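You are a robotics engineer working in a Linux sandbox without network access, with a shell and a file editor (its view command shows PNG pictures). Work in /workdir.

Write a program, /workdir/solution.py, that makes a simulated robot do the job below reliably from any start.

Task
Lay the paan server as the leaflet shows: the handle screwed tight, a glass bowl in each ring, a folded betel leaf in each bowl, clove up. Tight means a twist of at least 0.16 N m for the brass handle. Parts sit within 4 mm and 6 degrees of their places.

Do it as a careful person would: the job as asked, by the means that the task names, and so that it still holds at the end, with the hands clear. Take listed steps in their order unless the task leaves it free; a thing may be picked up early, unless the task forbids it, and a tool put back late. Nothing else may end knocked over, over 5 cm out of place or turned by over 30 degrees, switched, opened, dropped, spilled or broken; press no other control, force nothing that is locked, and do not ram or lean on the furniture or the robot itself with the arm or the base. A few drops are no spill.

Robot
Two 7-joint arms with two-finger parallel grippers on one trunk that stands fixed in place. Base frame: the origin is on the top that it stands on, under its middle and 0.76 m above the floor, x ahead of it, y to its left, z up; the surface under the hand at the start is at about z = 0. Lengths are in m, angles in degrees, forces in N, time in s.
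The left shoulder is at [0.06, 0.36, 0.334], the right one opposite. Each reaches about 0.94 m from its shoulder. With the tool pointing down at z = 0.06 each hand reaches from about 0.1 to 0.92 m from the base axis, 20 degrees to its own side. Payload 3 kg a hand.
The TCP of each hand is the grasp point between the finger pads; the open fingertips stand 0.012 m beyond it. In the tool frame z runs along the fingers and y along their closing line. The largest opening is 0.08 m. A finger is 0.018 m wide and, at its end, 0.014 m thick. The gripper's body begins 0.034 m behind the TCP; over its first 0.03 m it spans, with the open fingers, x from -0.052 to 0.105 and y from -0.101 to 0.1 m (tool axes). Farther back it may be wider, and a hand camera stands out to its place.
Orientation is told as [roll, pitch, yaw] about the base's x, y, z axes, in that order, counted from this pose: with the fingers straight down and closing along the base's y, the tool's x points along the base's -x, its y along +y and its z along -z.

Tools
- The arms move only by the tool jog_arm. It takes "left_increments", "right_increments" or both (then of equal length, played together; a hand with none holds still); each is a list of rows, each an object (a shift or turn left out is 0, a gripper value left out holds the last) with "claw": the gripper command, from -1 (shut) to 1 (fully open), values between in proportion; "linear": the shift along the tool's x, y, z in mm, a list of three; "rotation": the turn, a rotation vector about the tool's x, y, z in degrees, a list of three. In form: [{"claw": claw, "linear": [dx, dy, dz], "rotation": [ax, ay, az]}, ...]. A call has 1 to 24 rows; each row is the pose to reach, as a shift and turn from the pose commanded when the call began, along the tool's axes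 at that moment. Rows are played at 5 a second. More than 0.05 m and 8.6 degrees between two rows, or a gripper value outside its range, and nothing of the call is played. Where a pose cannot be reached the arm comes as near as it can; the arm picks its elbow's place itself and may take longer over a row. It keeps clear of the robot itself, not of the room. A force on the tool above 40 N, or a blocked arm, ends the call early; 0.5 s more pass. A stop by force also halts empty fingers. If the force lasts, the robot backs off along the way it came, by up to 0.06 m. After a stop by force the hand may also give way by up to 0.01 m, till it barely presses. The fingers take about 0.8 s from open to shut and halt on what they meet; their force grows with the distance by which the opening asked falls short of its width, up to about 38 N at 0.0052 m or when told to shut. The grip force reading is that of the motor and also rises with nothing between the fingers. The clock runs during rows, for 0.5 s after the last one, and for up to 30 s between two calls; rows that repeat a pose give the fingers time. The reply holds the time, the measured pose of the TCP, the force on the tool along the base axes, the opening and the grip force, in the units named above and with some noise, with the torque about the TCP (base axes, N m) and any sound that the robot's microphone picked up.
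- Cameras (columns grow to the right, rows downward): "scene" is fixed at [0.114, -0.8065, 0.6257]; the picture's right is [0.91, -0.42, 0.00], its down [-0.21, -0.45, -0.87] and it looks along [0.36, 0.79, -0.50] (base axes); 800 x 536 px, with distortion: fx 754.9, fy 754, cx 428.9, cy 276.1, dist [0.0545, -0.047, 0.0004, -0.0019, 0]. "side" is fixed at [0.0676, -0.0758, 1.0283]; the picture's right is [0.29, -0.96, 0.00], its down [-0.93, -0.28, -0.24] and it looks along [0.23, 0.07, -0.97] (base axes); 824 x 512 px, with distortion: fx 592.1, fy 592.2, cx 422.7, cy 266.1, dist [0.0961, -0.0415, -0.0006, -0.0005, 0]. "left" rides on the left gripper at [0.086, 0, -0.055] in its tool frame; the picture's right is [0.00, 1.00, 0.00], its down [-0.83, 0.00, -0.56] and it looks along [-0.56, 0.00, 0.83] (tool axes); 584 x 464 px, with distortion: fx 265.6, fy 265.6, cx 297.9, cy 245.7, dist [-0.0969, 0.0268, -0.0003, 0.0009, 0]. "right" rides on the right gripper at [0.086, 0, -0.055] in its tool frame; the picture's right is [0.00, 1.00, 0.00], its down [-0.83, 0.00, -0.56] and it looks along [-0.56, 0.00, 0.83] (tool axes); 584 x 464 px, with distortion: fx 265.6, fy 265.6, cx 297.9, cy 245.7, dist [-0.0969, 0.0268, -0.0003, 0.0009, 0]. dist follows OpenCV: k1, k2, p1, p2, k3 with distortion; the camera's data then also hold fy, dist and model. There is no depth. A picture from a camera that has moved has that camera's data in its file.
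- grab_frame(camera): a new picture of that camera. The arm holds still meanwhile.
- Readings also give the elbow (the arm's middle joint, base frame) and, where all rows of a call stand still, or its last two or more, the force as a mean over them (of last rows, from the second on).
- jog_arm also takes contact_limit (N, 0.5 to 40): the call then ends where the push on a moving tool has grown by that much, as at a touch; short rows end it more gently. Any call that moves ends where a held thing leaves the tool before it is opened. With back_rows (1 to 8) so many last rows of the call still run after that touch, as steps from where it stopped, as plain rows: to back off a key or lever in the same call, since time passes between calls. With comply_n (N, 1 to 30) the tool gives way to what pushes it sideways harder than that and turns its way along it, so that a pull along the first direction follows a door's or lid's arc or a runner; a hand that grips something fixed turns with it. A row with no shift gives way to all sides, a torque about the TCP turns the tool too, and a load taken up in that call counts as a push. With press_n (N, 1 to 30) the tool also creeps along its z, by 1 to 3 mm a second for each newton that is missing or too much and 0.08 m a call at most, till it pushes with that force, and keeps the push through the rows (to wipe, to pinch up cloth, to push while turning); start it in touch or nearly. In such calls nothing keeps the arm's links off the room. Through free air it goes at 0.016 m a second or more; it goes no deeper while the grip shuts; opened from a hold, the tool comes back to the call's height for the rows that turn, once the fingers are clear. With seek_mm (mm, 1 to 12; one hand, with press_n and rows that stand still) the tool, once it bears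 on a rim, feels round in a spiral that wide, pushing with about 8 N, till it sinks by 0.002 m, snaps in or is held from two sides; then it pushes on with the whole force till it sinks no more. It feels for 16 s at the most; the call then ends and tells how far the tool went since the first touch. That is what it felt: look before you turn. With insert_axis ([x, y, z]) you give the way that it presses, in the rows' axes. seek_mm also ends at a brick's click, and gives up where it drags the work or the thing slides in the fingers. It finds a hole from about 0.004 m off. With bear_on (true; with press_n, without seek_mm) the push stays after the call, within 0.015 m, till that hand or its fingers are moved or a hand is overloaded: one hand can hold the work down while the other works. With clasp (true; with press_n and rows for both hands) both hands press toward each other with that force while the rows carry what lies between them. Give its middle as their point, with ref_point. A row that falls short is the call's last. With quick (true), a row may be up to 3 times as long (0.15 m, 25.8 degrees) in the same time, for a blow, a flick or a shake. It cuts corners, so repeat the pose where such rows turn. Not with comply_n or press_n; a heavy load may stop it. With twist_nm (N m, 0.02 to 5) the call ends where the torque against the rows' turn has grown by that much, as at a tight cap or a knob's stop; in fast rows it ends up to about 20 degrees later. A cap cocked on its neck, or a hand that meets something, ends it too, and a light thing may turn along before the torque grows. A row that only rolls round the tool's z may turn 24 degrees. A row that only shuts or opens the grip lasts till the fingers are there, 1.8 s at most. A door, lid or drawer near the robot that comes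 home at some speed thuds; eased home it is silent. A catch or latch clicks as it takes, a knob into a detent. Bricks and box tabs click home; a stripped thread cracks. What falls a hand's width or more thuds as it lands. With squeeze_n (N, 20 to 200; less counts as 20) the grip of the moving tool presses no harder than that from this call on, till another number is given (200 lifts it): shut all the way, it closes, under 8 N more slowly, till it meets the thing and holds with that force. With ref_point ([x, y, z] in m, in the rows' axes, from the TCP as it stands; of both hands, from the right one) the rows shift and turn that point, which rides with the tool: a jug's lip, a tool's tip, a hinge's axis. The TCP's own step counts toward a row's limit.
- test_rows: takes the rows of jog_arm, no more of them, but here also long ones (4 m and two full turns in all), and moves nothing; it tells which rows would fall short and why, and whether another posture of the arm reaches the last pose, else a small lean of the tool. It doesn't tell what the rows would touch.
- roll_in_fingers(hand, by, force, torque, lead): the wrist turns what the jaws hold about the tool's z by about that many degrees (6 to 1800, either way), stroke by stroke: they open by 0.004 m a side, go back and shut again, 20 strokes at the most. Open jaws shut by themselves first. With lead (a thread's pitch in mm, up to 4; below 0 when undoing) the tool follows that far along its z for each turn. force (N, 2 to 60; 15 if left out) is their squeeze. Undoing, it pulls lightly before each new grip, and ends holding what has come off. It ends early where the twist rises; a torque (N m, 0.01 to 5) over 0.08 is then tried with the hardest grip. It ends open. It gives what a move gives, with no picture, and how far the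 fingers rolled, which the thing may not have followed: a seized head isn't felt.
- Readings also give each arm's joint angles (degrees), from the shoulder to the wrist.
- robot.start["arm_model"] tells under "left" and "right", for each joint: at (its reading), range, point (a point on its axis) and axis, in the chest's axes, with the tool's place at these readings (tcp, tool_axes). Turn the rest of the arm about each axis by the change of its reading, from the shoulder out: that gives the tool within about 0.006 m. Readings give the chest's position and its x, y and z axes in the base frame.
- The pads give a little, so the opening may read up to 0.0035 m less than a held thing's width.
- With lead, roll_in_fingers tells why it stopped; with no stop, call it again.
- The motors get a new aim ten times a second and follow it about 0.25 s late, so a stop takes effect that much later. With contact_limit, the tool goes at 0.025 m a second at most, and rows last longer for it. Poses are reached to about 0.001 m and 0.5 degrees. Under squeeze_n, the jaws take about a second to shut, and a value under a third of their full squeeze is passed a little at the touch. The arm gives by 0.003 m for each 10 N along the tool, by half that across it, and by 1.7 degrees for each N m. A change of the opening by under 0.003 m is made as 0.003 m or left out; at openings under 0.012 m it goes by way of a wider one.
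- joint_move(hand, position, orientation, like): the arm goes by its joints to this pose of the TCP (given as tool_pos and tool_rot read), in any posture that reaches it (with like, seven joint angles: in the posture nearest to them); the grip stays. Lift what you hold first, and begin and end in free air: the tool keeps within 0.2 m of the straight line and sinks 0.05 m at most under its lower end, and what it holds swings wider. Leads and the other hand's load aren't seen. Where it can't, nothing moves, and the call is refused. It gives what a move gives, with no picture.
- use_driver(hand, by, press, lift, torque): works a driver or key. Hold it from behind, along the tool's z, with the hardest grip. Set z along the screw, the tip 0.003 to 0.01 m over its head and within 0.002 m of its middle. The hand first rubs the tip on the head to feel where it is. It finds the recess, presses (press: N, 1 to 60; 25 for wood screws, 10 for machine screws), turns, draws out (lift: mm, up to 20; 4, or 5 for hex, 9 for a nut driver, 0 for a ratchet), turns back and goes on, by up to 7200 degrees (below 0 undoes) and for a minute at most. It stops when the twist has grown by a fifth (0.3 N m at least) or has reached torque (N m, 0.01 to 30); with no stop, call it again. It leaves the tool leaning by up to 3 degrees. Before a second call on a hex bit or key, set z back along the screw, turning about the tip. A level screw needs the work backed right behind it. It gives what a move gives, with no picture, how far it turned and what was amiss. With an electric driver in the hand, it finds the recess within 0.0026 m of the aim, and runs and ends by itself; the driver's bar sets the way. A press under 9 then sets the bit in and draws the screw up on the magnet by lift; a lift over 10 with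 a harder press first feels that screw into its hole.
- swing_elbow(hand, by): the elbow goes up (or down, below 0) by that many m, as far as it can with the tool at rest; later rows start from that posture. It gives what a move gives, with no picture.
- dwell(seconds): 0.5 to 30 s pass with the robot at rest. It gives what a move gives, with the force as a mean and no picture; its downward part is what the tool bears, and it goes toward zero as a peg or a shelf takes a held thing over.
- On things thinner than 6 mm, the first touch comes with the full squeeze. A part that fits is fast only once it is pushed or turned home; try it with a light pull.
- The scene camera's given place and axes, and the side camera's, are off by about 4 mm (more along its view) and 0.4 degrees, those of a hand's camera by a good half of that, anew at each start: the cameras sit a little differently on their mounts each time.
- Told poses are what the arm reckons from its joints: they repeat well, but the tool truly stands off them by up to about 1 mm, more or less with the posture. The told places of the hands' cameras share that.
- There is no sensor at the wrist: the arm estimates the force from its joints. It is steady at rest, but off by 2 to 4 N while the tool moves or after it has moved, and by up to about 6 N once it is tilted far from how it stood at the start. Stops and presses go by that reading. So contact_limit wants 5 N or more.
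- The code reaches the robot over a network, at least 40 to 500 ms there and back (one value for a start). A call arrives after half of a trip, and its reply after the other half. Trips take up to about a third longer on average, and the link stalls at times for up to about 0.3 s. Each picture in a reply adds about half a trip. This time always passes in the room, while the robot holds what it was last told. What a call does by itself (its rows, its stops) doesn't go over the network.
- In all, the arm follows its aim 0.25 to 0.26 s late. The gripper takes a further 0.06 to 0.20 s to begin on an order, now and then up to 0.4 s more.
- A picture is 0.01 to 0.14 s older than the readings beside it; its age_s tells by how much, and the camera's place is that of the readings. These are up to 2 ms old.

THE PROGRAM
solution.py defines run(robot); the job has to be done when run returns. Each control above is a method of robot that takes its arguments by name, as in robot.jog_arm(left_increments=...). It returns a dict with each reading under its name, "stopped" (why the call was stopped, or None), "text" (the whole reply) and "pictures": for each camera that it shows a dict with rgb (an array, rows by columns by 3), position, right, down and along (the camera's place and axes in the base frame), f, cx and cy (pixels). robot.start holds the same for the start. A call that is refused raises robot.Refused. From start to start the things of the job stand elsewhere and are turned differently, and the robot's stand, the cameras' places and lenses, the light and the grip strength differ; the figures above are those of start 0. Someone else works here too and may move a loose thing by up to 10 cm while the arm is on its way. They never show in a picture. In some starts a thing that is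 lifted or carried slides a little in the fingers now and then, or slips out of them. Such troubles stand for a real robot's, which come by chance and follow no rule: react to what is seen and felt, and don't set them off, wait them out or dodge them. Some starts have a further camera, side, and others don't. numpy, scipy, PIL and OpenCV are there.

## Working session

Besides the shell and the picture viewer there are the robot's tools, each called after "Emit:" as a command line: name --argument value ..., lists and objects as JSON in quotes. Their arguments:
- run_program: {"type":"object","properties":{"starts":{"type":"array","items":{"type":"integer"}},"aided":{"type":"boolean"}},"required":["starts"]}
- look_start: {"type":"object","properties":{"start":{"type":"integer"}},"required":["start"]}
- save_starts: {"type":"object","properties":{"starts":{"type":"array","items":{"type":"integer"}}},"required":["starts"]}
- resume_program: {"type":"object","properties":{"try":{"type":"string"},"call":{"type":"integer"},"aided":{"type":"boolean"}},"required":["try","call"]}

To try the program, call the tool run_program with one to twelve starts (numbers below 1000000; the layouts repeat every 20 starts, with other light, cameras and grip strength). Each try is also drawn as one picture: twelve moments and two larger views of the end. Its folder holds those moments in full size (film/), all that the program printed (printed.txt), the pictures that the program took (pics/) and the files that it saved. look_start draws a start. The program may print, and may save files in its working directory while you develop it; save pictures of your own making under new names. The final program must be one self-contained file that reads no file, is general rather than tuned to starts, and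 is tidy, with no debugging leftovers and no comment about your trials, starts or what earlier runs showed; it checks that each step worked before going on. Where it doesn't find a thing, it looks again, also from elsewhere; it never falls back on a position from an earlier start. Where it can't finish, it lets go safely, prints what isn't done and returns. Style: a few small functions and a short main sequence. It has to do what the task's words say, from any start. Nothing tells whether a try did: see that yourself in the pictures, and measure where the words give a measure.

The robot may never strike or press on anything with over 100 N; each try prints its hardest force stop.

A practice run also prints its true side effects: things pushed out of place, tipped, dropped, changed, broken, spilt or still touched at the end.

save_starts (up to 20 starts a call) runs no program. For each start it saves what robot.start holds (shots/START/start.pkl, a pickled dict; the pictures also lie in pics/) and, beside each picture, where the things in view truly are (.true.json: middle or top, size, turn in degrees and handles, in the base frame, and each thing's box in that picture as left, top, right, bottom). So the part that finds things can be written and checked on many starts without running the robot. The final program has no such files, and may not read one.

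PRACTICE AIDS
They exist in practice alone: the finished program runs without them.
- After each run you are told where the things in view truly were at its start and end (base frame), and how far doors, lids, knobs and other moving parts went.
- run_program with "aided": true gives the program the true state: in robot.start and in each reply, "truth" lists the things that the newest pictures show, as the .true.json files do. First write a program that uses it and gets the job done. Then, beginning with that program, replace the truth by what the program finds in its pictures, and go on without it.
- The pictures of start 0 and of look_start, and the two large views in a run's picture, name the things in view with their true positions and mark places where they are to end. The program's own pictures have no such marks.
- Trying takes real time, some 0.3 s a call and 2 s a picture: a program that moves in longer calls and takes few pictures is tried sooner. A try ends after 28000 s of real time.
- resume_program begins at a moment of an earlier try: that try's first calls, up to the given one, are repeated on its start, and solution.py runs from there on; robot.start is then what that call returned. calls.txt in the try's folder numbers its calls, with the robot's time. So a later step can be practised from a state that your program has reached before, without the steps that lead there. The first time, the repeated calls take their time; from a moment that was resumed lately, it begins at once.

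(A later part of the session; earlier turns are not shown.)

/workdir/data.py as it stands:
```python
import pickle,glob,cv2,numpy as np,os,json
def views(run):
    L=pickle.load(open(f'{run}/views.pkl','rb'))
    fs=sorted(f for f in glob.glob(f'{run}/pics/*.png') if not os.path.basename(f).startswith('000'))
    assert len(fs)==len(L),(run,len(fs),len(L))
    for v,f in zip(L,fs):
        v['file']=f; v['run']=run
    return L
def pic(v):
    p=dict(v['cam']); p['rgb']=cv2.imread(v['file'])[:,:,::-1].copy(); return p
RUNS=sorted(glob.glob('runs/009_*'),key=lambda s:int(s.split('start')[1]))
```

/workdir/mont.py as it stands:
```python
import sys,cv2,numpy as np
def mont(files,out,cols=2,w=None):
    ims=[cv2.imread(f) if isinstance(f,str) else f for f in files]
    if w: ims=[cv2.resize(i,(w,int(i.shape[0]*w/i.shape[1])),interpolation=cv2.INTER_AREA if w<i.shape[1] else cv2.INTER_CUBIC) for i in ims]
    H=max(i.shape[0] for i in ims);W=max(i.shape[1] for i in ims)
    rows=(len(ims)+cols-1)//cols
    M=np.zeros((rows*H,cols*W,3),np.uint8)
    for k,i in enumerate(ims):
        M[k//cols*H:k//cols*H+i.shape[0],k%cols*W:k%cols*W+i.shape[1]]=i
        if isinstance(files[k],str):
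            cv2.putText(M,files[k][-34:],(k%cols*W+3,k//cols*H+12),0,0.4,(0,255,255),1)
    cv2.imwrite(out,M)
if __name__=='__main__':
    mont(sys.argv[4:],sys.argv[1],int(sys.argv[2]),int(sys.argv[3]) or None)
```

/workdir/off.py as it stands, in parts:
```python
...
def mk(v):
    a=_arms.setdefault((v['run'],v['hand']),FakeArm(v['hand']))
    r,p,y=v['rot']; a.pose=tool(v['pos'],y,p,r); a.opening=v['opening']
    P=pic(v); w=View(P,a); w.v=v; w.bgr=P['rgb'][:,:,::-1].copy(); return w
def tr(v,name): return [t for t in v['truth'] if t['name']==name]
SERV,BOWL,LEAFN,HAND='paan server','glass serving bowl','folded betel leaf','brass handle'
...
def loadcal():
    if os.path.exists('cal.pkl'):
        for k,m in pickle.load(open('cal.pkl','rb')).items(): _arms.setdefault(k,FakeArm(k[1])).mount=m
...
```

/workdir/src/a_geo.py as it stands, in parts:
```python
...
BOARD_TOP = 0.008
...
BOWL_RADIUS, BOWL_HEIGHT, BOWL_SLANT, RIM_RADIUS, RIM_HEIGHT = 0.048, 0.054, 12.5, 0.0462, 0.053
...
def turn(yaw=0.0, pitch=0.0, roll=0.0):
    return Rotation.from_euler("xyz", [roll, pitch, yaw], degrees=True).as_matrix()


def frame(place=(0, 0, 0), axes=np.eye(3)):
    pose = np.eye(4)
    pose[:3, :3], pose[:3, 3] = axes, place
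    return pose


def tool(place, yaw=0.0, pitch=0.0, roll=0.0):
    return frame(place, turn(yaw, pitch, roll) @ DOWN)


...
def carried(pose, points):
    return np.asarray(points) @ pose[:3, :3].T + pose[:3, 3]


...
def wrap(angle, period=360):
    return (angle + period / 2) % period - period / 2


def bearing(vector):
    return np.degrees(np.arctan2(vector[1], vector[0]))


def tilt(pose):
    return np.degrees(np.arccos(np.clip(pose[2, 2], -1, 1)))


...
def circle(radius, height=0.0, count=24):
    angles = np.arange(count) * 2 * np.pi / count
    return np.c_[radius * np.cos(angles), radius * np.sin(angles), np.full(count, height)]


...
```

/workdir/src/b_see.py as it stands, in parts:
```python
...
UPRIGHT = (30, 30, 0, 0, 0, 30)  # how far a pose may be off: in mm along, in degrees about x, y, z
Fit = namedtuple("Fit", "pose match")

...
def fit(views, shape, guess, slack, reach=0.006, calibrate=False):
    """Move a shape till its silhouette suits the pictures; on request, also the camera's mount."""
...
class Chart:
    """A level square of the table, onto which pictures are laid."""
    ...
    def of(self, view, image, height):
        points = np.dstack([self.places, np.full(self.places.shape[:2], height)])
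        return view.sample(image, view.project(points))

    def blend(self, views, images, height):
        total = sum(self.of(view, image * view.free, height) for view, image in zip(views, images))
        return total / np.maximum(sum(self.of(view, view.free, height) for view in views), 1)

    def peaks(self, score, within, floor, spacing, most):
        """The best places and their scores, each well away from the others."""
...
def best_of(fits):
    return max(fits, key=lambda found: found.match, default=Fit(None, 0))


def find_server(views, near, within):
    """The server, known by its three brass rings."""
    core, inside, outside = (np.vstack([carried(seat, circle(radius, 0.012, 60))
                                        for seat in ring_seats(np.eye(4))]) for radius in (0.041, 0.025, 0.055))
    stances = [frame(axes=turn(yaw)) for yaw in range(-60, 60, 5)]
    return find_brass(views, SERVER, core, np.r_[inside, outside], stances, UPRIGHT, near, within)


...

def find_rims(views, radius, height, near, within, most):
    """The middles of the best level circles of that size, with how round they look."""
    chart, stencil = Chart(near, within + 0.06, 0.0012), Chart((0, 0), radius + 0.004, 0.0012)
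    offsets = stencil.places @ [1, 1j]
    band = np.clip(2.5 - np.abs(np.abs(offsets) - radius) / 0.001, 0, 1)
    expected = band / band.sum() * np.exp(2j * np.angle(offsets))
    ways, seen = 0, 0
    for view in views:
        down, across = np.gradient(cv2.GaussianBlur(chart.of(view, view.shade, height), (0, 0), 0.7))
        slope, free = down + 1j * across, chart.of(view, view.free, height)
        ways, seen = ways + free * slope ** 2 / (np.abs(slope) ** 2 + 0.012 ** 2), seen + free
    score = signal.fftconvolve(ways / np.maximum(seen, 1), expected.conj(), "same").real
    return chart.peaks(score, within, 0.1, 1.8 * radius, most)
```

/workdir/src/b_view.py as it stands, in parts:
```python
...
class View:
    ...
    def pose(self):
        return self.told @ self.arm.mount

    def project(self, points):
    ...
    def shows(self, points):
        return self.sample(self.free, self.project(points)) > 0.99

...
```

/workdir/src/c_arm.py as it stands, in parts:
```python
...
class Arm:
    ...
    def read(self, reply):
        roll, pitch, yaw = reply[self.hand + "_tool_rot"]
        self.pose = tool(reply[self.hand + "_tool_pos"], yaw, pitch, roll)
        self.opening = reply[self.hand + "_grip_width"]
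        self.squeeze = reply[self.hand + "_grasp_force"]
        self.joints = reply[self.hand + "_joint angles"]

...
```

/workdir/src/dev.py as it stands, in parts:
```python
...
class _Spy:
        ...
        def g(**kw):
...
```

```bash
cd /workdir; cat > t9.py <<'E'
from off import *
import time
loadcal()
def scores(views,radius,height,near,within):
    chart, stencil = Chart(near, within + 0.06, 0.0012), Chart((0, 0), radius + 0.014, 0.0012)
    offsets = stencil.places @ [1, 1j]; rad=np.abs(offsets)
    def band(r,w=2.5):
        b=np.clip(w - np.abs(rad - r) / 0.001, 0, 1); return b/b.sum()*np.exp(-2j * np.angle(offsets))
    G=0;D=0;seen=0
    for view in views:
        im=chart.of(view, view.shade, height);free=chart.of(view, view.free, height)
        sm=cv2.GaussianBlur(im,(0,0),0.8)
        a,b=np.gradient(sm-cv2.GaussianBlur(im,(0,0),3)); s=a+1j*b
        G=G+free*s**2/(np.abs(s)**2+0.012**2)
        xx,yy,xy=(cv2.Sobel(sm,-1,*o)/4 for o in((0,2),(2,0),(1,1)))
        h=xx-yy+2j*xy
        dark=np.clip((xx+yy)/(np.abs(h)+1e-6),0,1)
        D=D+free*dark*h/(np.abs(h)+0.015)
        seen=seen+free
    G=G/np.maximum(seen,1);D=D/np.maximum(seen,1)
    cv=lambda a,k:signal.fftconvolve(a,k,'same').real
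    o={}
    o['g']=cv(G,band(radius))
    o['d']=cv(D,band(radius,1.5))
    o['g-out']=cv(G,band(radius)-band(radius+0.008))
    o['gd']=o['g']+o['d']
    o['gd-out']=o['g-out']+o['d']
    sec=[cv(G+D,band(radius,2)*np.maximum(0,np.cos(np.angle(offsets)-a))**2*4) for a in np.arange(8)*np.pi/4]
    sec=np.sort(sec,0)
    o['low']=sec[:5].mean(0)
    diag=np.sin(2*np.angle(offsets))**2*2
    o['diag']=cv(G+D,band(radius,2)*diag)
    return chart,o
R={}
for r in RUNS:
    V=views(r)
    ov=[mk(v) for v in V if v['tag']=='over']
    sets=[('over2',ov,0.3),('over1',ov[:1],0.3)]+[('hover',[mk(v)],0.12) for v in V if v['tag']=='bowlhover']
    for name,W,within in sets:
        tru=np.array(list({tuple(t['centre']) for w in W for t in tr(w.v,BOWL)}))
        near=tru.mean(0) if name!='hover' else min(tru,key=lambda c:np.linalg.norm(c-W[0].tool[:3,3]))
        vis=[np.mean(np.any([w.shows(circle(.046)+[c[0],c[1],.061]) for w in W],0)) for c in tru]
        chart,o=scores(W,RIM_RADIUS,0.061,near,within)
        for k,s in o.items():
            d=np.linalg.norm(chart.places[:,:,None]-tru[:,:2],axis=3)
            t=[s[d[...,i]<0.006].max() for i in range(len(tru)) if vis[i]>0.7 and (d[...,i]<0.006).any()]
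            f=s[(d.min(2)>0.015)&(np.linalg.norm(chart.places-chart.middle,axis=2)<within)&(chart.places[...,0]<0.52)].max()
            R.setdefault((name,k),[]).append((min(t),f))
for k,v in R.items():
    v=np.array(v);print(k,'true min/mean',v[:,0].min().round(2),v[:,0].mean().round(2),'false max/mean',v[:,1].max().round(2),v[:,1].mean().round(2),'ratio',(v[:,0]/v[:,1]).min().round(2),(v[:,0]/v[:,1]).mean().round(2))
E
python3 t9.py
```

```text
('over2', 'g') true min/mean 0.41 0.48 false max/mean 0.38 0.34 ratio 1.17 1.44
('over2', 'd') true min/mean 0.21 0.29 false max/mean 0.2 0.18 ratio 1.29 1.65
('over2', 'g-out') true min/mean 0.28 0.39 false max/mean 0.32 0.28 ratio 1.03 1.37
('over2', 'gd') true min/mean 0.61 0.75 false max/mean 0.53 0.47 ratio 1.33 1.6
('over2', 'gd-out') true min/mean 0.54 0.65 false max/mean 0.44 0.39 ratio 1.38 1.67
('over2', 'low') true min/mean 0.55 0.66 false max/mean 0.42 0.37 ratio 1.32 1.8
('over2', 'diag') true min/mean 0.56 0.74 false max/mean 0.59 0.51 ratio 1.08 1.48
('over1', 'g') true min/mean 0.31 0.43 false max/mean 0.57 0.48 ratio 0.57 0.91
('over1', 'd') true min/mean 0.21 0.28 false max/mean 0.33 0.28 ratio 0.78 1.01
('over1', 'g-out') true min/mean 0.24 0.34 false max/mean 0.44 0.39 ratio 0.55 0.88
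('over1', 'gd') true min/mean 0.52 0.68 false max/mean 0.83 0.71 ratio 0.71 0.97
('over1', 'gd-out') true min/mean 0.47 0.58 false max/mean 0.63 0.56 ratio 0.8 1.03
('over1', 'low') true min/mean 0.42 0.58 false max/mean 0.68 0.56 ratio 0.66 1.06
('over1', 'diag') true min/mean 0.44 0.67 false max/mean 0.8 0.72 ratio 0.57 0.94
('hover', 'g') true min/mean 0.55 0.62 false max/mean 0.42 0.32 ratio 1.54 1.97
('hover', 'd') true min/mean 0.38 0.45 false max/mean 0.26 0.17 ratio 1.83 2.74
('hover', 'g-out') true min/mean 0.48 0.54 false max/mean 0.45 0.3 ratio 1.08 1.87
('hover', 'gd') true min/mean 0.96 1.06 false max/mean 0.59 0.43 ratio 1.88 2.49
('hover', 'gd-out') true min/mean 0.84 0.98 false max/mean 0.55 0.37 ratio 1.77 2.71
('hover', 'low') true min/mean 0.63 0.78 false max/mean 0.46 0.32 ratio 1.62 2.48
('hover', 'diag') true min/mean 0.89 1.05 false max/mean 0.67 0.52 ratio 1.45 2.06
```

```bash
cd /workdir; python3 - <<'E'
s=open('src/b_see.py').read()
a=s.index('def find_rims')
s=s[:a]+'''def grain(shade):
    """The way that edges and dark lines run at each cell, as a complex number of twice that angle."""
    smooth = cv2.GaussianBlur(shade, (0, 0), 0.8)
    down, across = np.gradient(smooth - cv2.GaussianBlur(shade, (0, 0), 3))
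    xx, yy, xy = (cv2.Sobel(smooth, -1, *order) / 4 for order in ((0, 2), (2, 0), (1, 1)))
    edge, line = (down + 1j * across) ** 2, xx - yy + 2j * xy
    dark = np.clip((xx + yy) / (np.abs(line) + 1e-6), 0, 1)
    return edge / (np.abs(edge) + 0.012 ** 2) + dark * line / (np.abs(line) + 0.015)


def find_rims(views, radius, height, near, within, floor, most):
    """The middles of level circles of that size which show all the way round."""
    chart = Chart(near, within + 0.06, 0.0012)
    offsets = Chart((0, 0), radius + 0.003, chart.cell).places @ [1, 1j]
    band = np.clip(2 - np.abs(np.abs(offsets) - radius) / 0.001, 0, 1)
    band = band / band.sum() * np.exp(-2j * np.angle(offsets))
    seen = [chart.of(view, view.free, height) for view in views]
    ways = sum(free * grain(chart.of(view, view.shade, height)) for view, free in zip(views, seen))
    ways /= np.maximum(sum(seen), len(views) ** 0.5)
    sectors = [signal.fftconvolve(ways, 4 * band * np.maximum(np.cos(np.angle(offsets) - way), 0) ** 2, "same")
               for way in np.arange(8) * np.pi / 4]
    return chart.peaks(np.sort(np.real(sectors), 0)[:5].mean(0), within, floor, 1.8 * radius, most)


def find_leaves(views, near, within):
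    """Fit a folded leaf to each green patch of about its size."""
    chart = Chart(near, within + 0.04, 0.002)
    radii = np.linalg.norm(Chart((0, 0), 0.04, chart.cell).places, axis=2)
    core, beside = radii < 0.017, (radii > 0.03) & (radii < 0.04)
    green = chart.blend(views, [view.green for view in views], 0.025)
    score = cv2.filter2D(green, -1, core / core.sum() - beside / beside.sum())
    return [best_of(fit(views, LEAF, frame([*place, BOARD_TOP], turn(yaw)), LYING, 0.01) for yaw in (0, 40, 80))
            for place, _ in chart.peaks(score, within, 0.55, 0.03, 7)]


def find_stand(views, server):
    """How far ahead the leaflet's stand begins: its plain lower margin ends the cloth's pattern."""
    chart = Chart(server[:2, 3] + [0.26, -0.06], 0.13, 0.002)
    busy = [np.abs(np.gradient(chart.of(view, view.shade, 0.005), axis=1)) for view in views]
    seen = [chart.of(view, view.free, 0.005) for view in views]
    busy = np.sum(np.minimum(busy, 0.06) * seen, (0, 2)) / (np.sum(seen, (0, 2)) + 1)
    drop = [busy[row - 10:row].mean() / (busy[row:row + 6].mean() + 0.005) for row in range(10, len(busy) - 25)]
    return chart.places[10 + np.argmax(drop), 0, 0]
'''
s=s.replace('''Fit = namedtuple''','''LYING = (30, 30, 8, 15, 15, 40)
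Fit = namedtuple''')
open('src/b_see.py','w').write(s)
E
cat > t10.py <<'E'
from off import *
import time,json
loadcal()
def err(P,t):
    c=min(([np.linalg.norm(d:=carried(P@frame(axes=turn(k)),[0.004,0,0.0125])-t['centre']),d] for k in(0,120,240)),key=lambda x:x[0])[1]*1000
    return '(%4.1f %4.1f y%4.1f t%4.1f)'%(np.hypot(*c[:2]),c[2],min((wrap(bearing((P@frame(axes=turn(k)))[:,0])-t['yaw']) for k in (0,120,240)),key=abs),tilt(P)-t['tilt'])
for r in RUNS:
    V=views(r)
    ov=[mk(v) for v in V if v['tag']=='over']
    S=find_server(ov,(0.33,0.03),0.3).pose
    t=time.time();F=find_leaves(ov,S[:2,3],0.45);dt=time.time()-t
    lf=[x for x in ov[0].v['truth']+ov[1].v['truth'] if 'leaflet' in x['name']]
    print(r[9:],round(dt,1),[round(f.match,2) for f in F],'wall',round(find_stand(ov,S)-S[0,3],3),lf and (round(lf[0]['centre'][0]-find_stand(ov,S),3),lf[0]['size']))
    W=[mk(v) for v in V if v['tag'] in('leaf','leafhover')]
    for f in F:
        t=min(tr(ov[0].v,LEAFN)+tr(ov[1].v,LEAFN),key=lambda t:np.linalg.norm(t['centre']-f.pose[:3,3]))
        if np.linalg.norm(t['centre']-f.pose[:3,3])>0.04: continue
        c=np.array(t['centre'])
        lv=[w for w in W if w.v['tag']=='leaf' and np.linalg.norm(w.project(c)-w.middle)<25]
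        hv=[w for w in W if w.v['tag']=='leafhover' and np.linalg.norm(w.tool[:2,3]-c[:2])<0.01]
        o='   tilt %2d '%t['tilt']+err(f.pose,t)
        for nm,U in(('ov+h',ov+hv if hv else []),('l',lv),('l+h',lv+hv if hv else [])):
            if U: g=fit(U,LEAF,f.pose,(5,5,4,8,8,8));o+=' %s %s %.2f'%(nm,err(g.pose,t),g.match)
        print(o)
E
python3 t10.py
```

```text
start1 0.8 [np.float64(0.98), np.float64(1.0), np.float64(1.0), np.float64(0.6), np.float64(0.57)] wall 0.244 (np.float64(0.095), [0.42, 0.193, 0.265])
   tilt 21 ( 1.3  2.1 y-0.5 t-4.6) ov+h ( 1.2  2.0 y-1.4 t-1.6) 0.87 l ( 0.3  1.0 y 0.7 t-1.4) 1.00 l+h ( 0.3  1.0 y-0.3 t-1.8) 0.86
   tilt  0 ( 0.9  2.0 y 0.3 t 6.1) ov+h ( 0.4  0.7 y-0.1 t 2.5) 0.94 l ( 0.8  0.1 y 0.2 t 1.3) 0.99 l+h ( 0.7  0.8 y 0.1 t 1.4) 0.93
   tilt  0 ( 0.7  1.3 y-0.7 t 3.9) ov+h ( 0.6  1.4 y-0.6 t 2.3) 0.97 l ( 0.9  0.3 y-0.2 t 2.2) 0.98 l+h ( 0.9  0.4 y-0.2 t 1.1) 0.96
start3 1.0 [np.float64(1.0), np.float64(0.99), np.float64(0.88), np.float64(0.6), np.float64(0.58), np.float64(0.71)] wall 0.25 (np.float64(0.094), [0.42, 0.193, 0.265])
   tilt  0 ( 2.0  1.3 y-1.0 t 1.8) ov+h ( 1.9  1.3 y-0.8 t 2.4) 0.67 l ( 1.2 -0.4 y-0.9 t 1.8) 1.00 l+h ( 1.2 -0.4 y-0.9 t 1.8) 0.67
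   tilt  0 ( 1.1  0.7 y 1.0 t 4.4) ov+h ( 1.5  0.1 y 0.2 t 3.5) 0.94 l ( 0.8  0.3 y-0.0 t 2.9) 0.92 l+h ( 1.4  0.8 y 0.5 t 2.9) 0.89
   tilt 32 ( 1.8  1.7 y-5.8 t-9.7) l ( 2.3  0.5 y-2.4 t-1.0) 0.92
start5 0.7 [np.float64(1.0), np.float64(1.0), np.float64(0.62), np.float64(0.58)] wall 0.246 (np.float64(0.094), [0.42, 0.193, 0.265])
   tilt  0 ( 0.7 -0.1 y-0.9 t 4.7) ov+h ( 0.8  1.0 y-0.7 t 1.0) 0.96 l ( 0.2  0.2 y-0.6 t 0.4) 1.00 l+h ( 0.3  0.3 y-0.4 t 0.2) 0.97
   tilt  0 ( 1.4 -0.4 y 0.4 t 3.4) ov+h ( 1.1 -0.3 y 0.2 t 2.7) 0.93 l ( 0.8  0.1 y-0.2 t 0.9) 1.00 l+h ( 0.7 -0.0 y-0.3 t 1.4) 0.97
start6 1.0 [np.float64(1.0), np.float64(0.96), np.float64(0.6), np.float64(0.57), np.float64(0.59), np.float64(0.78)] wall 0.202 (np.float64(0.097), [0.42, 0.193, 0.265])
   tilt  0 ( 1.4  2.3 y-0.8 t 6.1) ov+h ( 1.8  1.3 y-0.8 t 1.9) 0.95 l ( 1.4  1.4 y-1.4 t 2.6) 0.99 l+h ( 1.5  1.0 y-1.0 t 1.3) 0.97
   tilt  0 ( 0.4  1.6 y-1.0 t 4.8) ov+h ( 0.3  1.7 y-0.6 t 1.1) 0.87 l ( 1.0  1.1 y-0.5 t 1.7) 1.00 l+h ( 0.8  1.2 y-0.5 t 1.0) 0.95
   tilt 32 ( 2.1 -1.7 y-1.5 t-2.1)
start7 0.8 [np.float64(1.0), np.float64(1.0), np.float64(0.96), np.float64(0.52), np.float64(0.55)] wall 0.238 (np.float64(0.095), [0.42, 0.193, 0.265])
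   tilt  0 ( 0.3 -0.9 y-1.1 t 4.3) ov+h ( 0.4  0.6 y-0.6 t 0.5) 0.99 l ( 0.4 -0.2 y-0.3 t 0.8) 1.00 l+h ( 0.5  0.3 y-0.4 t 1.5) 0.98
   tilt  0 ( 0.6 -0.4 y-0.6 t 4.2) ov+h ( 0.5  0.4 y-0.3 t 1.2) 0.99 l ( 0.3  0.3 y-0.2 t 1.3) 1.00 l+h ( 0.4  0.4 y-0.3 t 0.9) 0.99
   tilt 22 ( 1.1 -1.0 y-1.1 t-2.8) l ( 0.6  1.0 y-0.8 t-1.0) 0.93
start8 0.7 [np.float64(1.0), np.float64(1.0), np.float64(1.0), np.float64(0.43)] wall 0.244 (np.float64(0.096), [0.42, 0.193, 0.265])
   tilt  0 ( 1.2  1.6 y 0.3 t 3.7) ov+h ( 0.7  0.7 y-0.6 t 0.8) 1.00 l ( 0.4 -0.2 y-0.6 t 0.4) 0.98 l+h ( 0.7  0.7 y-0.8 t 0.6) 0.97
   tilt  0 ( 0.7  1.2 y-1.4 t 2.7) ov+h ( 0.7  1.5 y-1.9 t 1.0) 0.99 l ( 0.3  0.6 y-0.8 t 1.0) 1.00 l+h ( 0.2  0.8 y-1.2 t 0.9) 0.99
   tilt  0 ( 1.4  1.9 y-1.1 t 8.7) ov+h ( 1.1  0.8 y-1.0 t 4.3) 0.96 l ( 1.2  0.9 y-0.7 t 7.0) 1.00 l+h ( 1.2  0.9 y-0.6 t 4.7) 0.97
start10 0.8 [np.float64(1.0), np.float64(1.0), np.float64(0.96), np.float64(0.62), np.float64(0.58)] wall 0.252 (np.float64(0.094), [0.42, 0.193, 0.265])
   tilt  0 ( 0.8  2.6 y-0.3 t 5.4) ov+h ( 0.6  1.7 y 0.2 t 2.7) 0.96 l ( 1.3  0.9 y-0.8 t 2.2) 1.00 l+h ( 1.3  1.0 y-0.8 t 2.0) 0.99
   tilt  0 ( 0.9  1.0 y-0.6 t 2.9) ov+h ( 1.4  0.5 y-1.2 t 1.2) 0.98 l ( 0.8 -0.5 y-0.3 t 0.3) 0.99 l+h ( 1.0 -0.1 y-0.7 t 0.5) 0.98
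   tilt 34 ( 1.5  0.3 y-0.3 t-3.5) ov+h ( 0.9 -0.4 y 2.6 t 1.5) 0.88 l ( 0.8 -0.6 y-0.7 t 0.6) 0.93 l+h ( 0.9 -1.1 y-0.1 t 1.4) 0.81
start12 0.8 [np.float64(0.98), np.float64(1.0), np.float64(0.93), np.float64(0.62), np.float64(0.55)] wall 0.232 (np.float64(0.093), [0.42, 0.193, 0.265])
   tilt  0 ( 1.2  0.9 y-0.6 t 0.7) ov+h ( 0.6  0.9 y-1.2 t 3.1) 0.92 l ( 0.4  0.4 y 0.1 t 1.4) 1.00 l+h ( 0.4  0.9 y-0.3 t 0.9) 0.94
   tilt  0 ( 0.5  0.6 y-0.1 t 1.0) ov+h ( 0.3  1.0 y-0.3 t 0.2) 0.95 l ( 0.3  1.3 y-0.3 t 1.4) 1.00 l+h ( 0.2  1.0 y-0.4 t 1.1) 0.95
   tilt 31 ( 0.9  0.5 y 2.8 t 3.0) ov+h ( 0.8  0.3 y 1.0 t 3.2) 0.92 l ( 0.7  0.3 y 1.7 t 1.7) 0.99 l+h ( 0.6  0.3 y 1.1 t 2.2) 0.96
start13 1.0 [np.float64(0.88), np.float64(0.88), np.float64(0.63), np.float64(0.92), np.float64(0.57), np.float64(0.88)] wall 0.252 (np.float64(0.097), [0.42, 0.193, 0.265])
   tilt  0 ( 1.1  0.9 y-0.2 t 3.1) ov+h ( 1.4  0.4 y-0.0 t 1.4) 0.91 l ( 1.2 -0.1 y-0.9 t 0.3) 0.98 l+h ( 1.1 -0.1 y-0.8 t 0.8) 0.98
   tilt  0 ( 2.4  0.6 y-3.8 t 3.5) l ( 1.6  0.3 y-1.1 t 1.9) 0.97
   tilt 24 ( 0.4  1.6 y-0.8 t 0.7)
start14 0.9 [np.float64(1.0), np.float64(0.96), np.float64(1.0), np.float64(0.62), np.float64(0.57), np.float64(0.81)] wall 0.252 (np.float64(0.095), [0.42, 0.193, 0.265])
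   tilt  0 ( 1.0  0.1 y-1.0 t 2.1) ov+h ( 1.2 -0.1 y-0.4 t 1.6) 0.96 l ( 1.2 -0.3 y-0.7 t 0.1) 1.00 l+h ( 1.3 -0.1 y-0.5 t 0.7) 0.98
   tilt  0 ( 1.0 -0.6 y-1.0 t 3.0) ov+h ( 1.2 -0.3 y-0.9 t 1.2) 0.93 l ( 1.4 -0.0 y-1.1 t 1.1) 1.00 l+h ( 1.4 -0.2 y-0.9 t 1.0) 0.92
   tilt  0 ( 0.8 -0.2 y 0.0 t 1.9) ov+h ( 1.2  0.7 y-0.1 t 1.5) 0.97 l+h ( 1.3  0.8 y-0.2 t 1.2) 0.95
start15 0.7 [np.float64(1.0), np.float64(0.98), np.float64(1.0), np.float64(0.6), np.float64(0.44)] wall 0.252 (np.float64(0.096), [0.42, 0.193, 0.265])
   tilt  0 ( 1.0  0.2 y-1.0 t 3.5) ov+h ( 0.9 -0.1 y-0.9 t 2.4) 0.90 l ( 0.3  1.5 y-0.7 t 1.2) 1.00 l+h ( 0.4  1.3 y-0.9 t 1.5) 0.91
   tilt  0 ( 2.0 -0.1 y-1.2 t 3.7) ov+h ( 1.1  0.8 y-0.5 t 0.3) 0.97 l ( 1.0  1.3 y-0.5 t 1.7) 1.00 l+h ( 0.9  1.1 y-0.4 t 0.4) 0.99
   tilt  0 ( 2.2 -0.7 y-0.4 t 0.8) l ( 1.7 -0.6 y-0.7 t 2.5) 0.50
start19 0.7 [np.float64(1.0), np.float64(1.0), np.float64(1.0), np.float64(0.6), np.float64(0.58)] wall 0.242 (np.float64(0.097), [0.42, 0.193, 0.265])
   tilt  0 ( 1.0  1.3 y-0.3 t 2.7) ov+h ( 0.6  0.5 y-1.0 t 2.4) 0.96 l ( 0.8 -0.0 y 0.0 t 1.8) 0.99 l+h ( 0.7  0.3 y-0.1 t 2.2) 0.97
   tilt  0 ( 1.0  1.2 y-1.0 t 1.5) ov+h ( 1.4  1.9 y-0.1 t 0.2) 0.99 l ( 0.2  0.4 y-0.3 t 1.3) 0.99 l+h ( 0.3  0.8 y-0.1 t 1.1) 0.96
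   tilt  0 ( 0.4  0.8 y-1.1 t 3.0) l ( 0.4  0.0 y-0.6 t 0.4) 1.00
```

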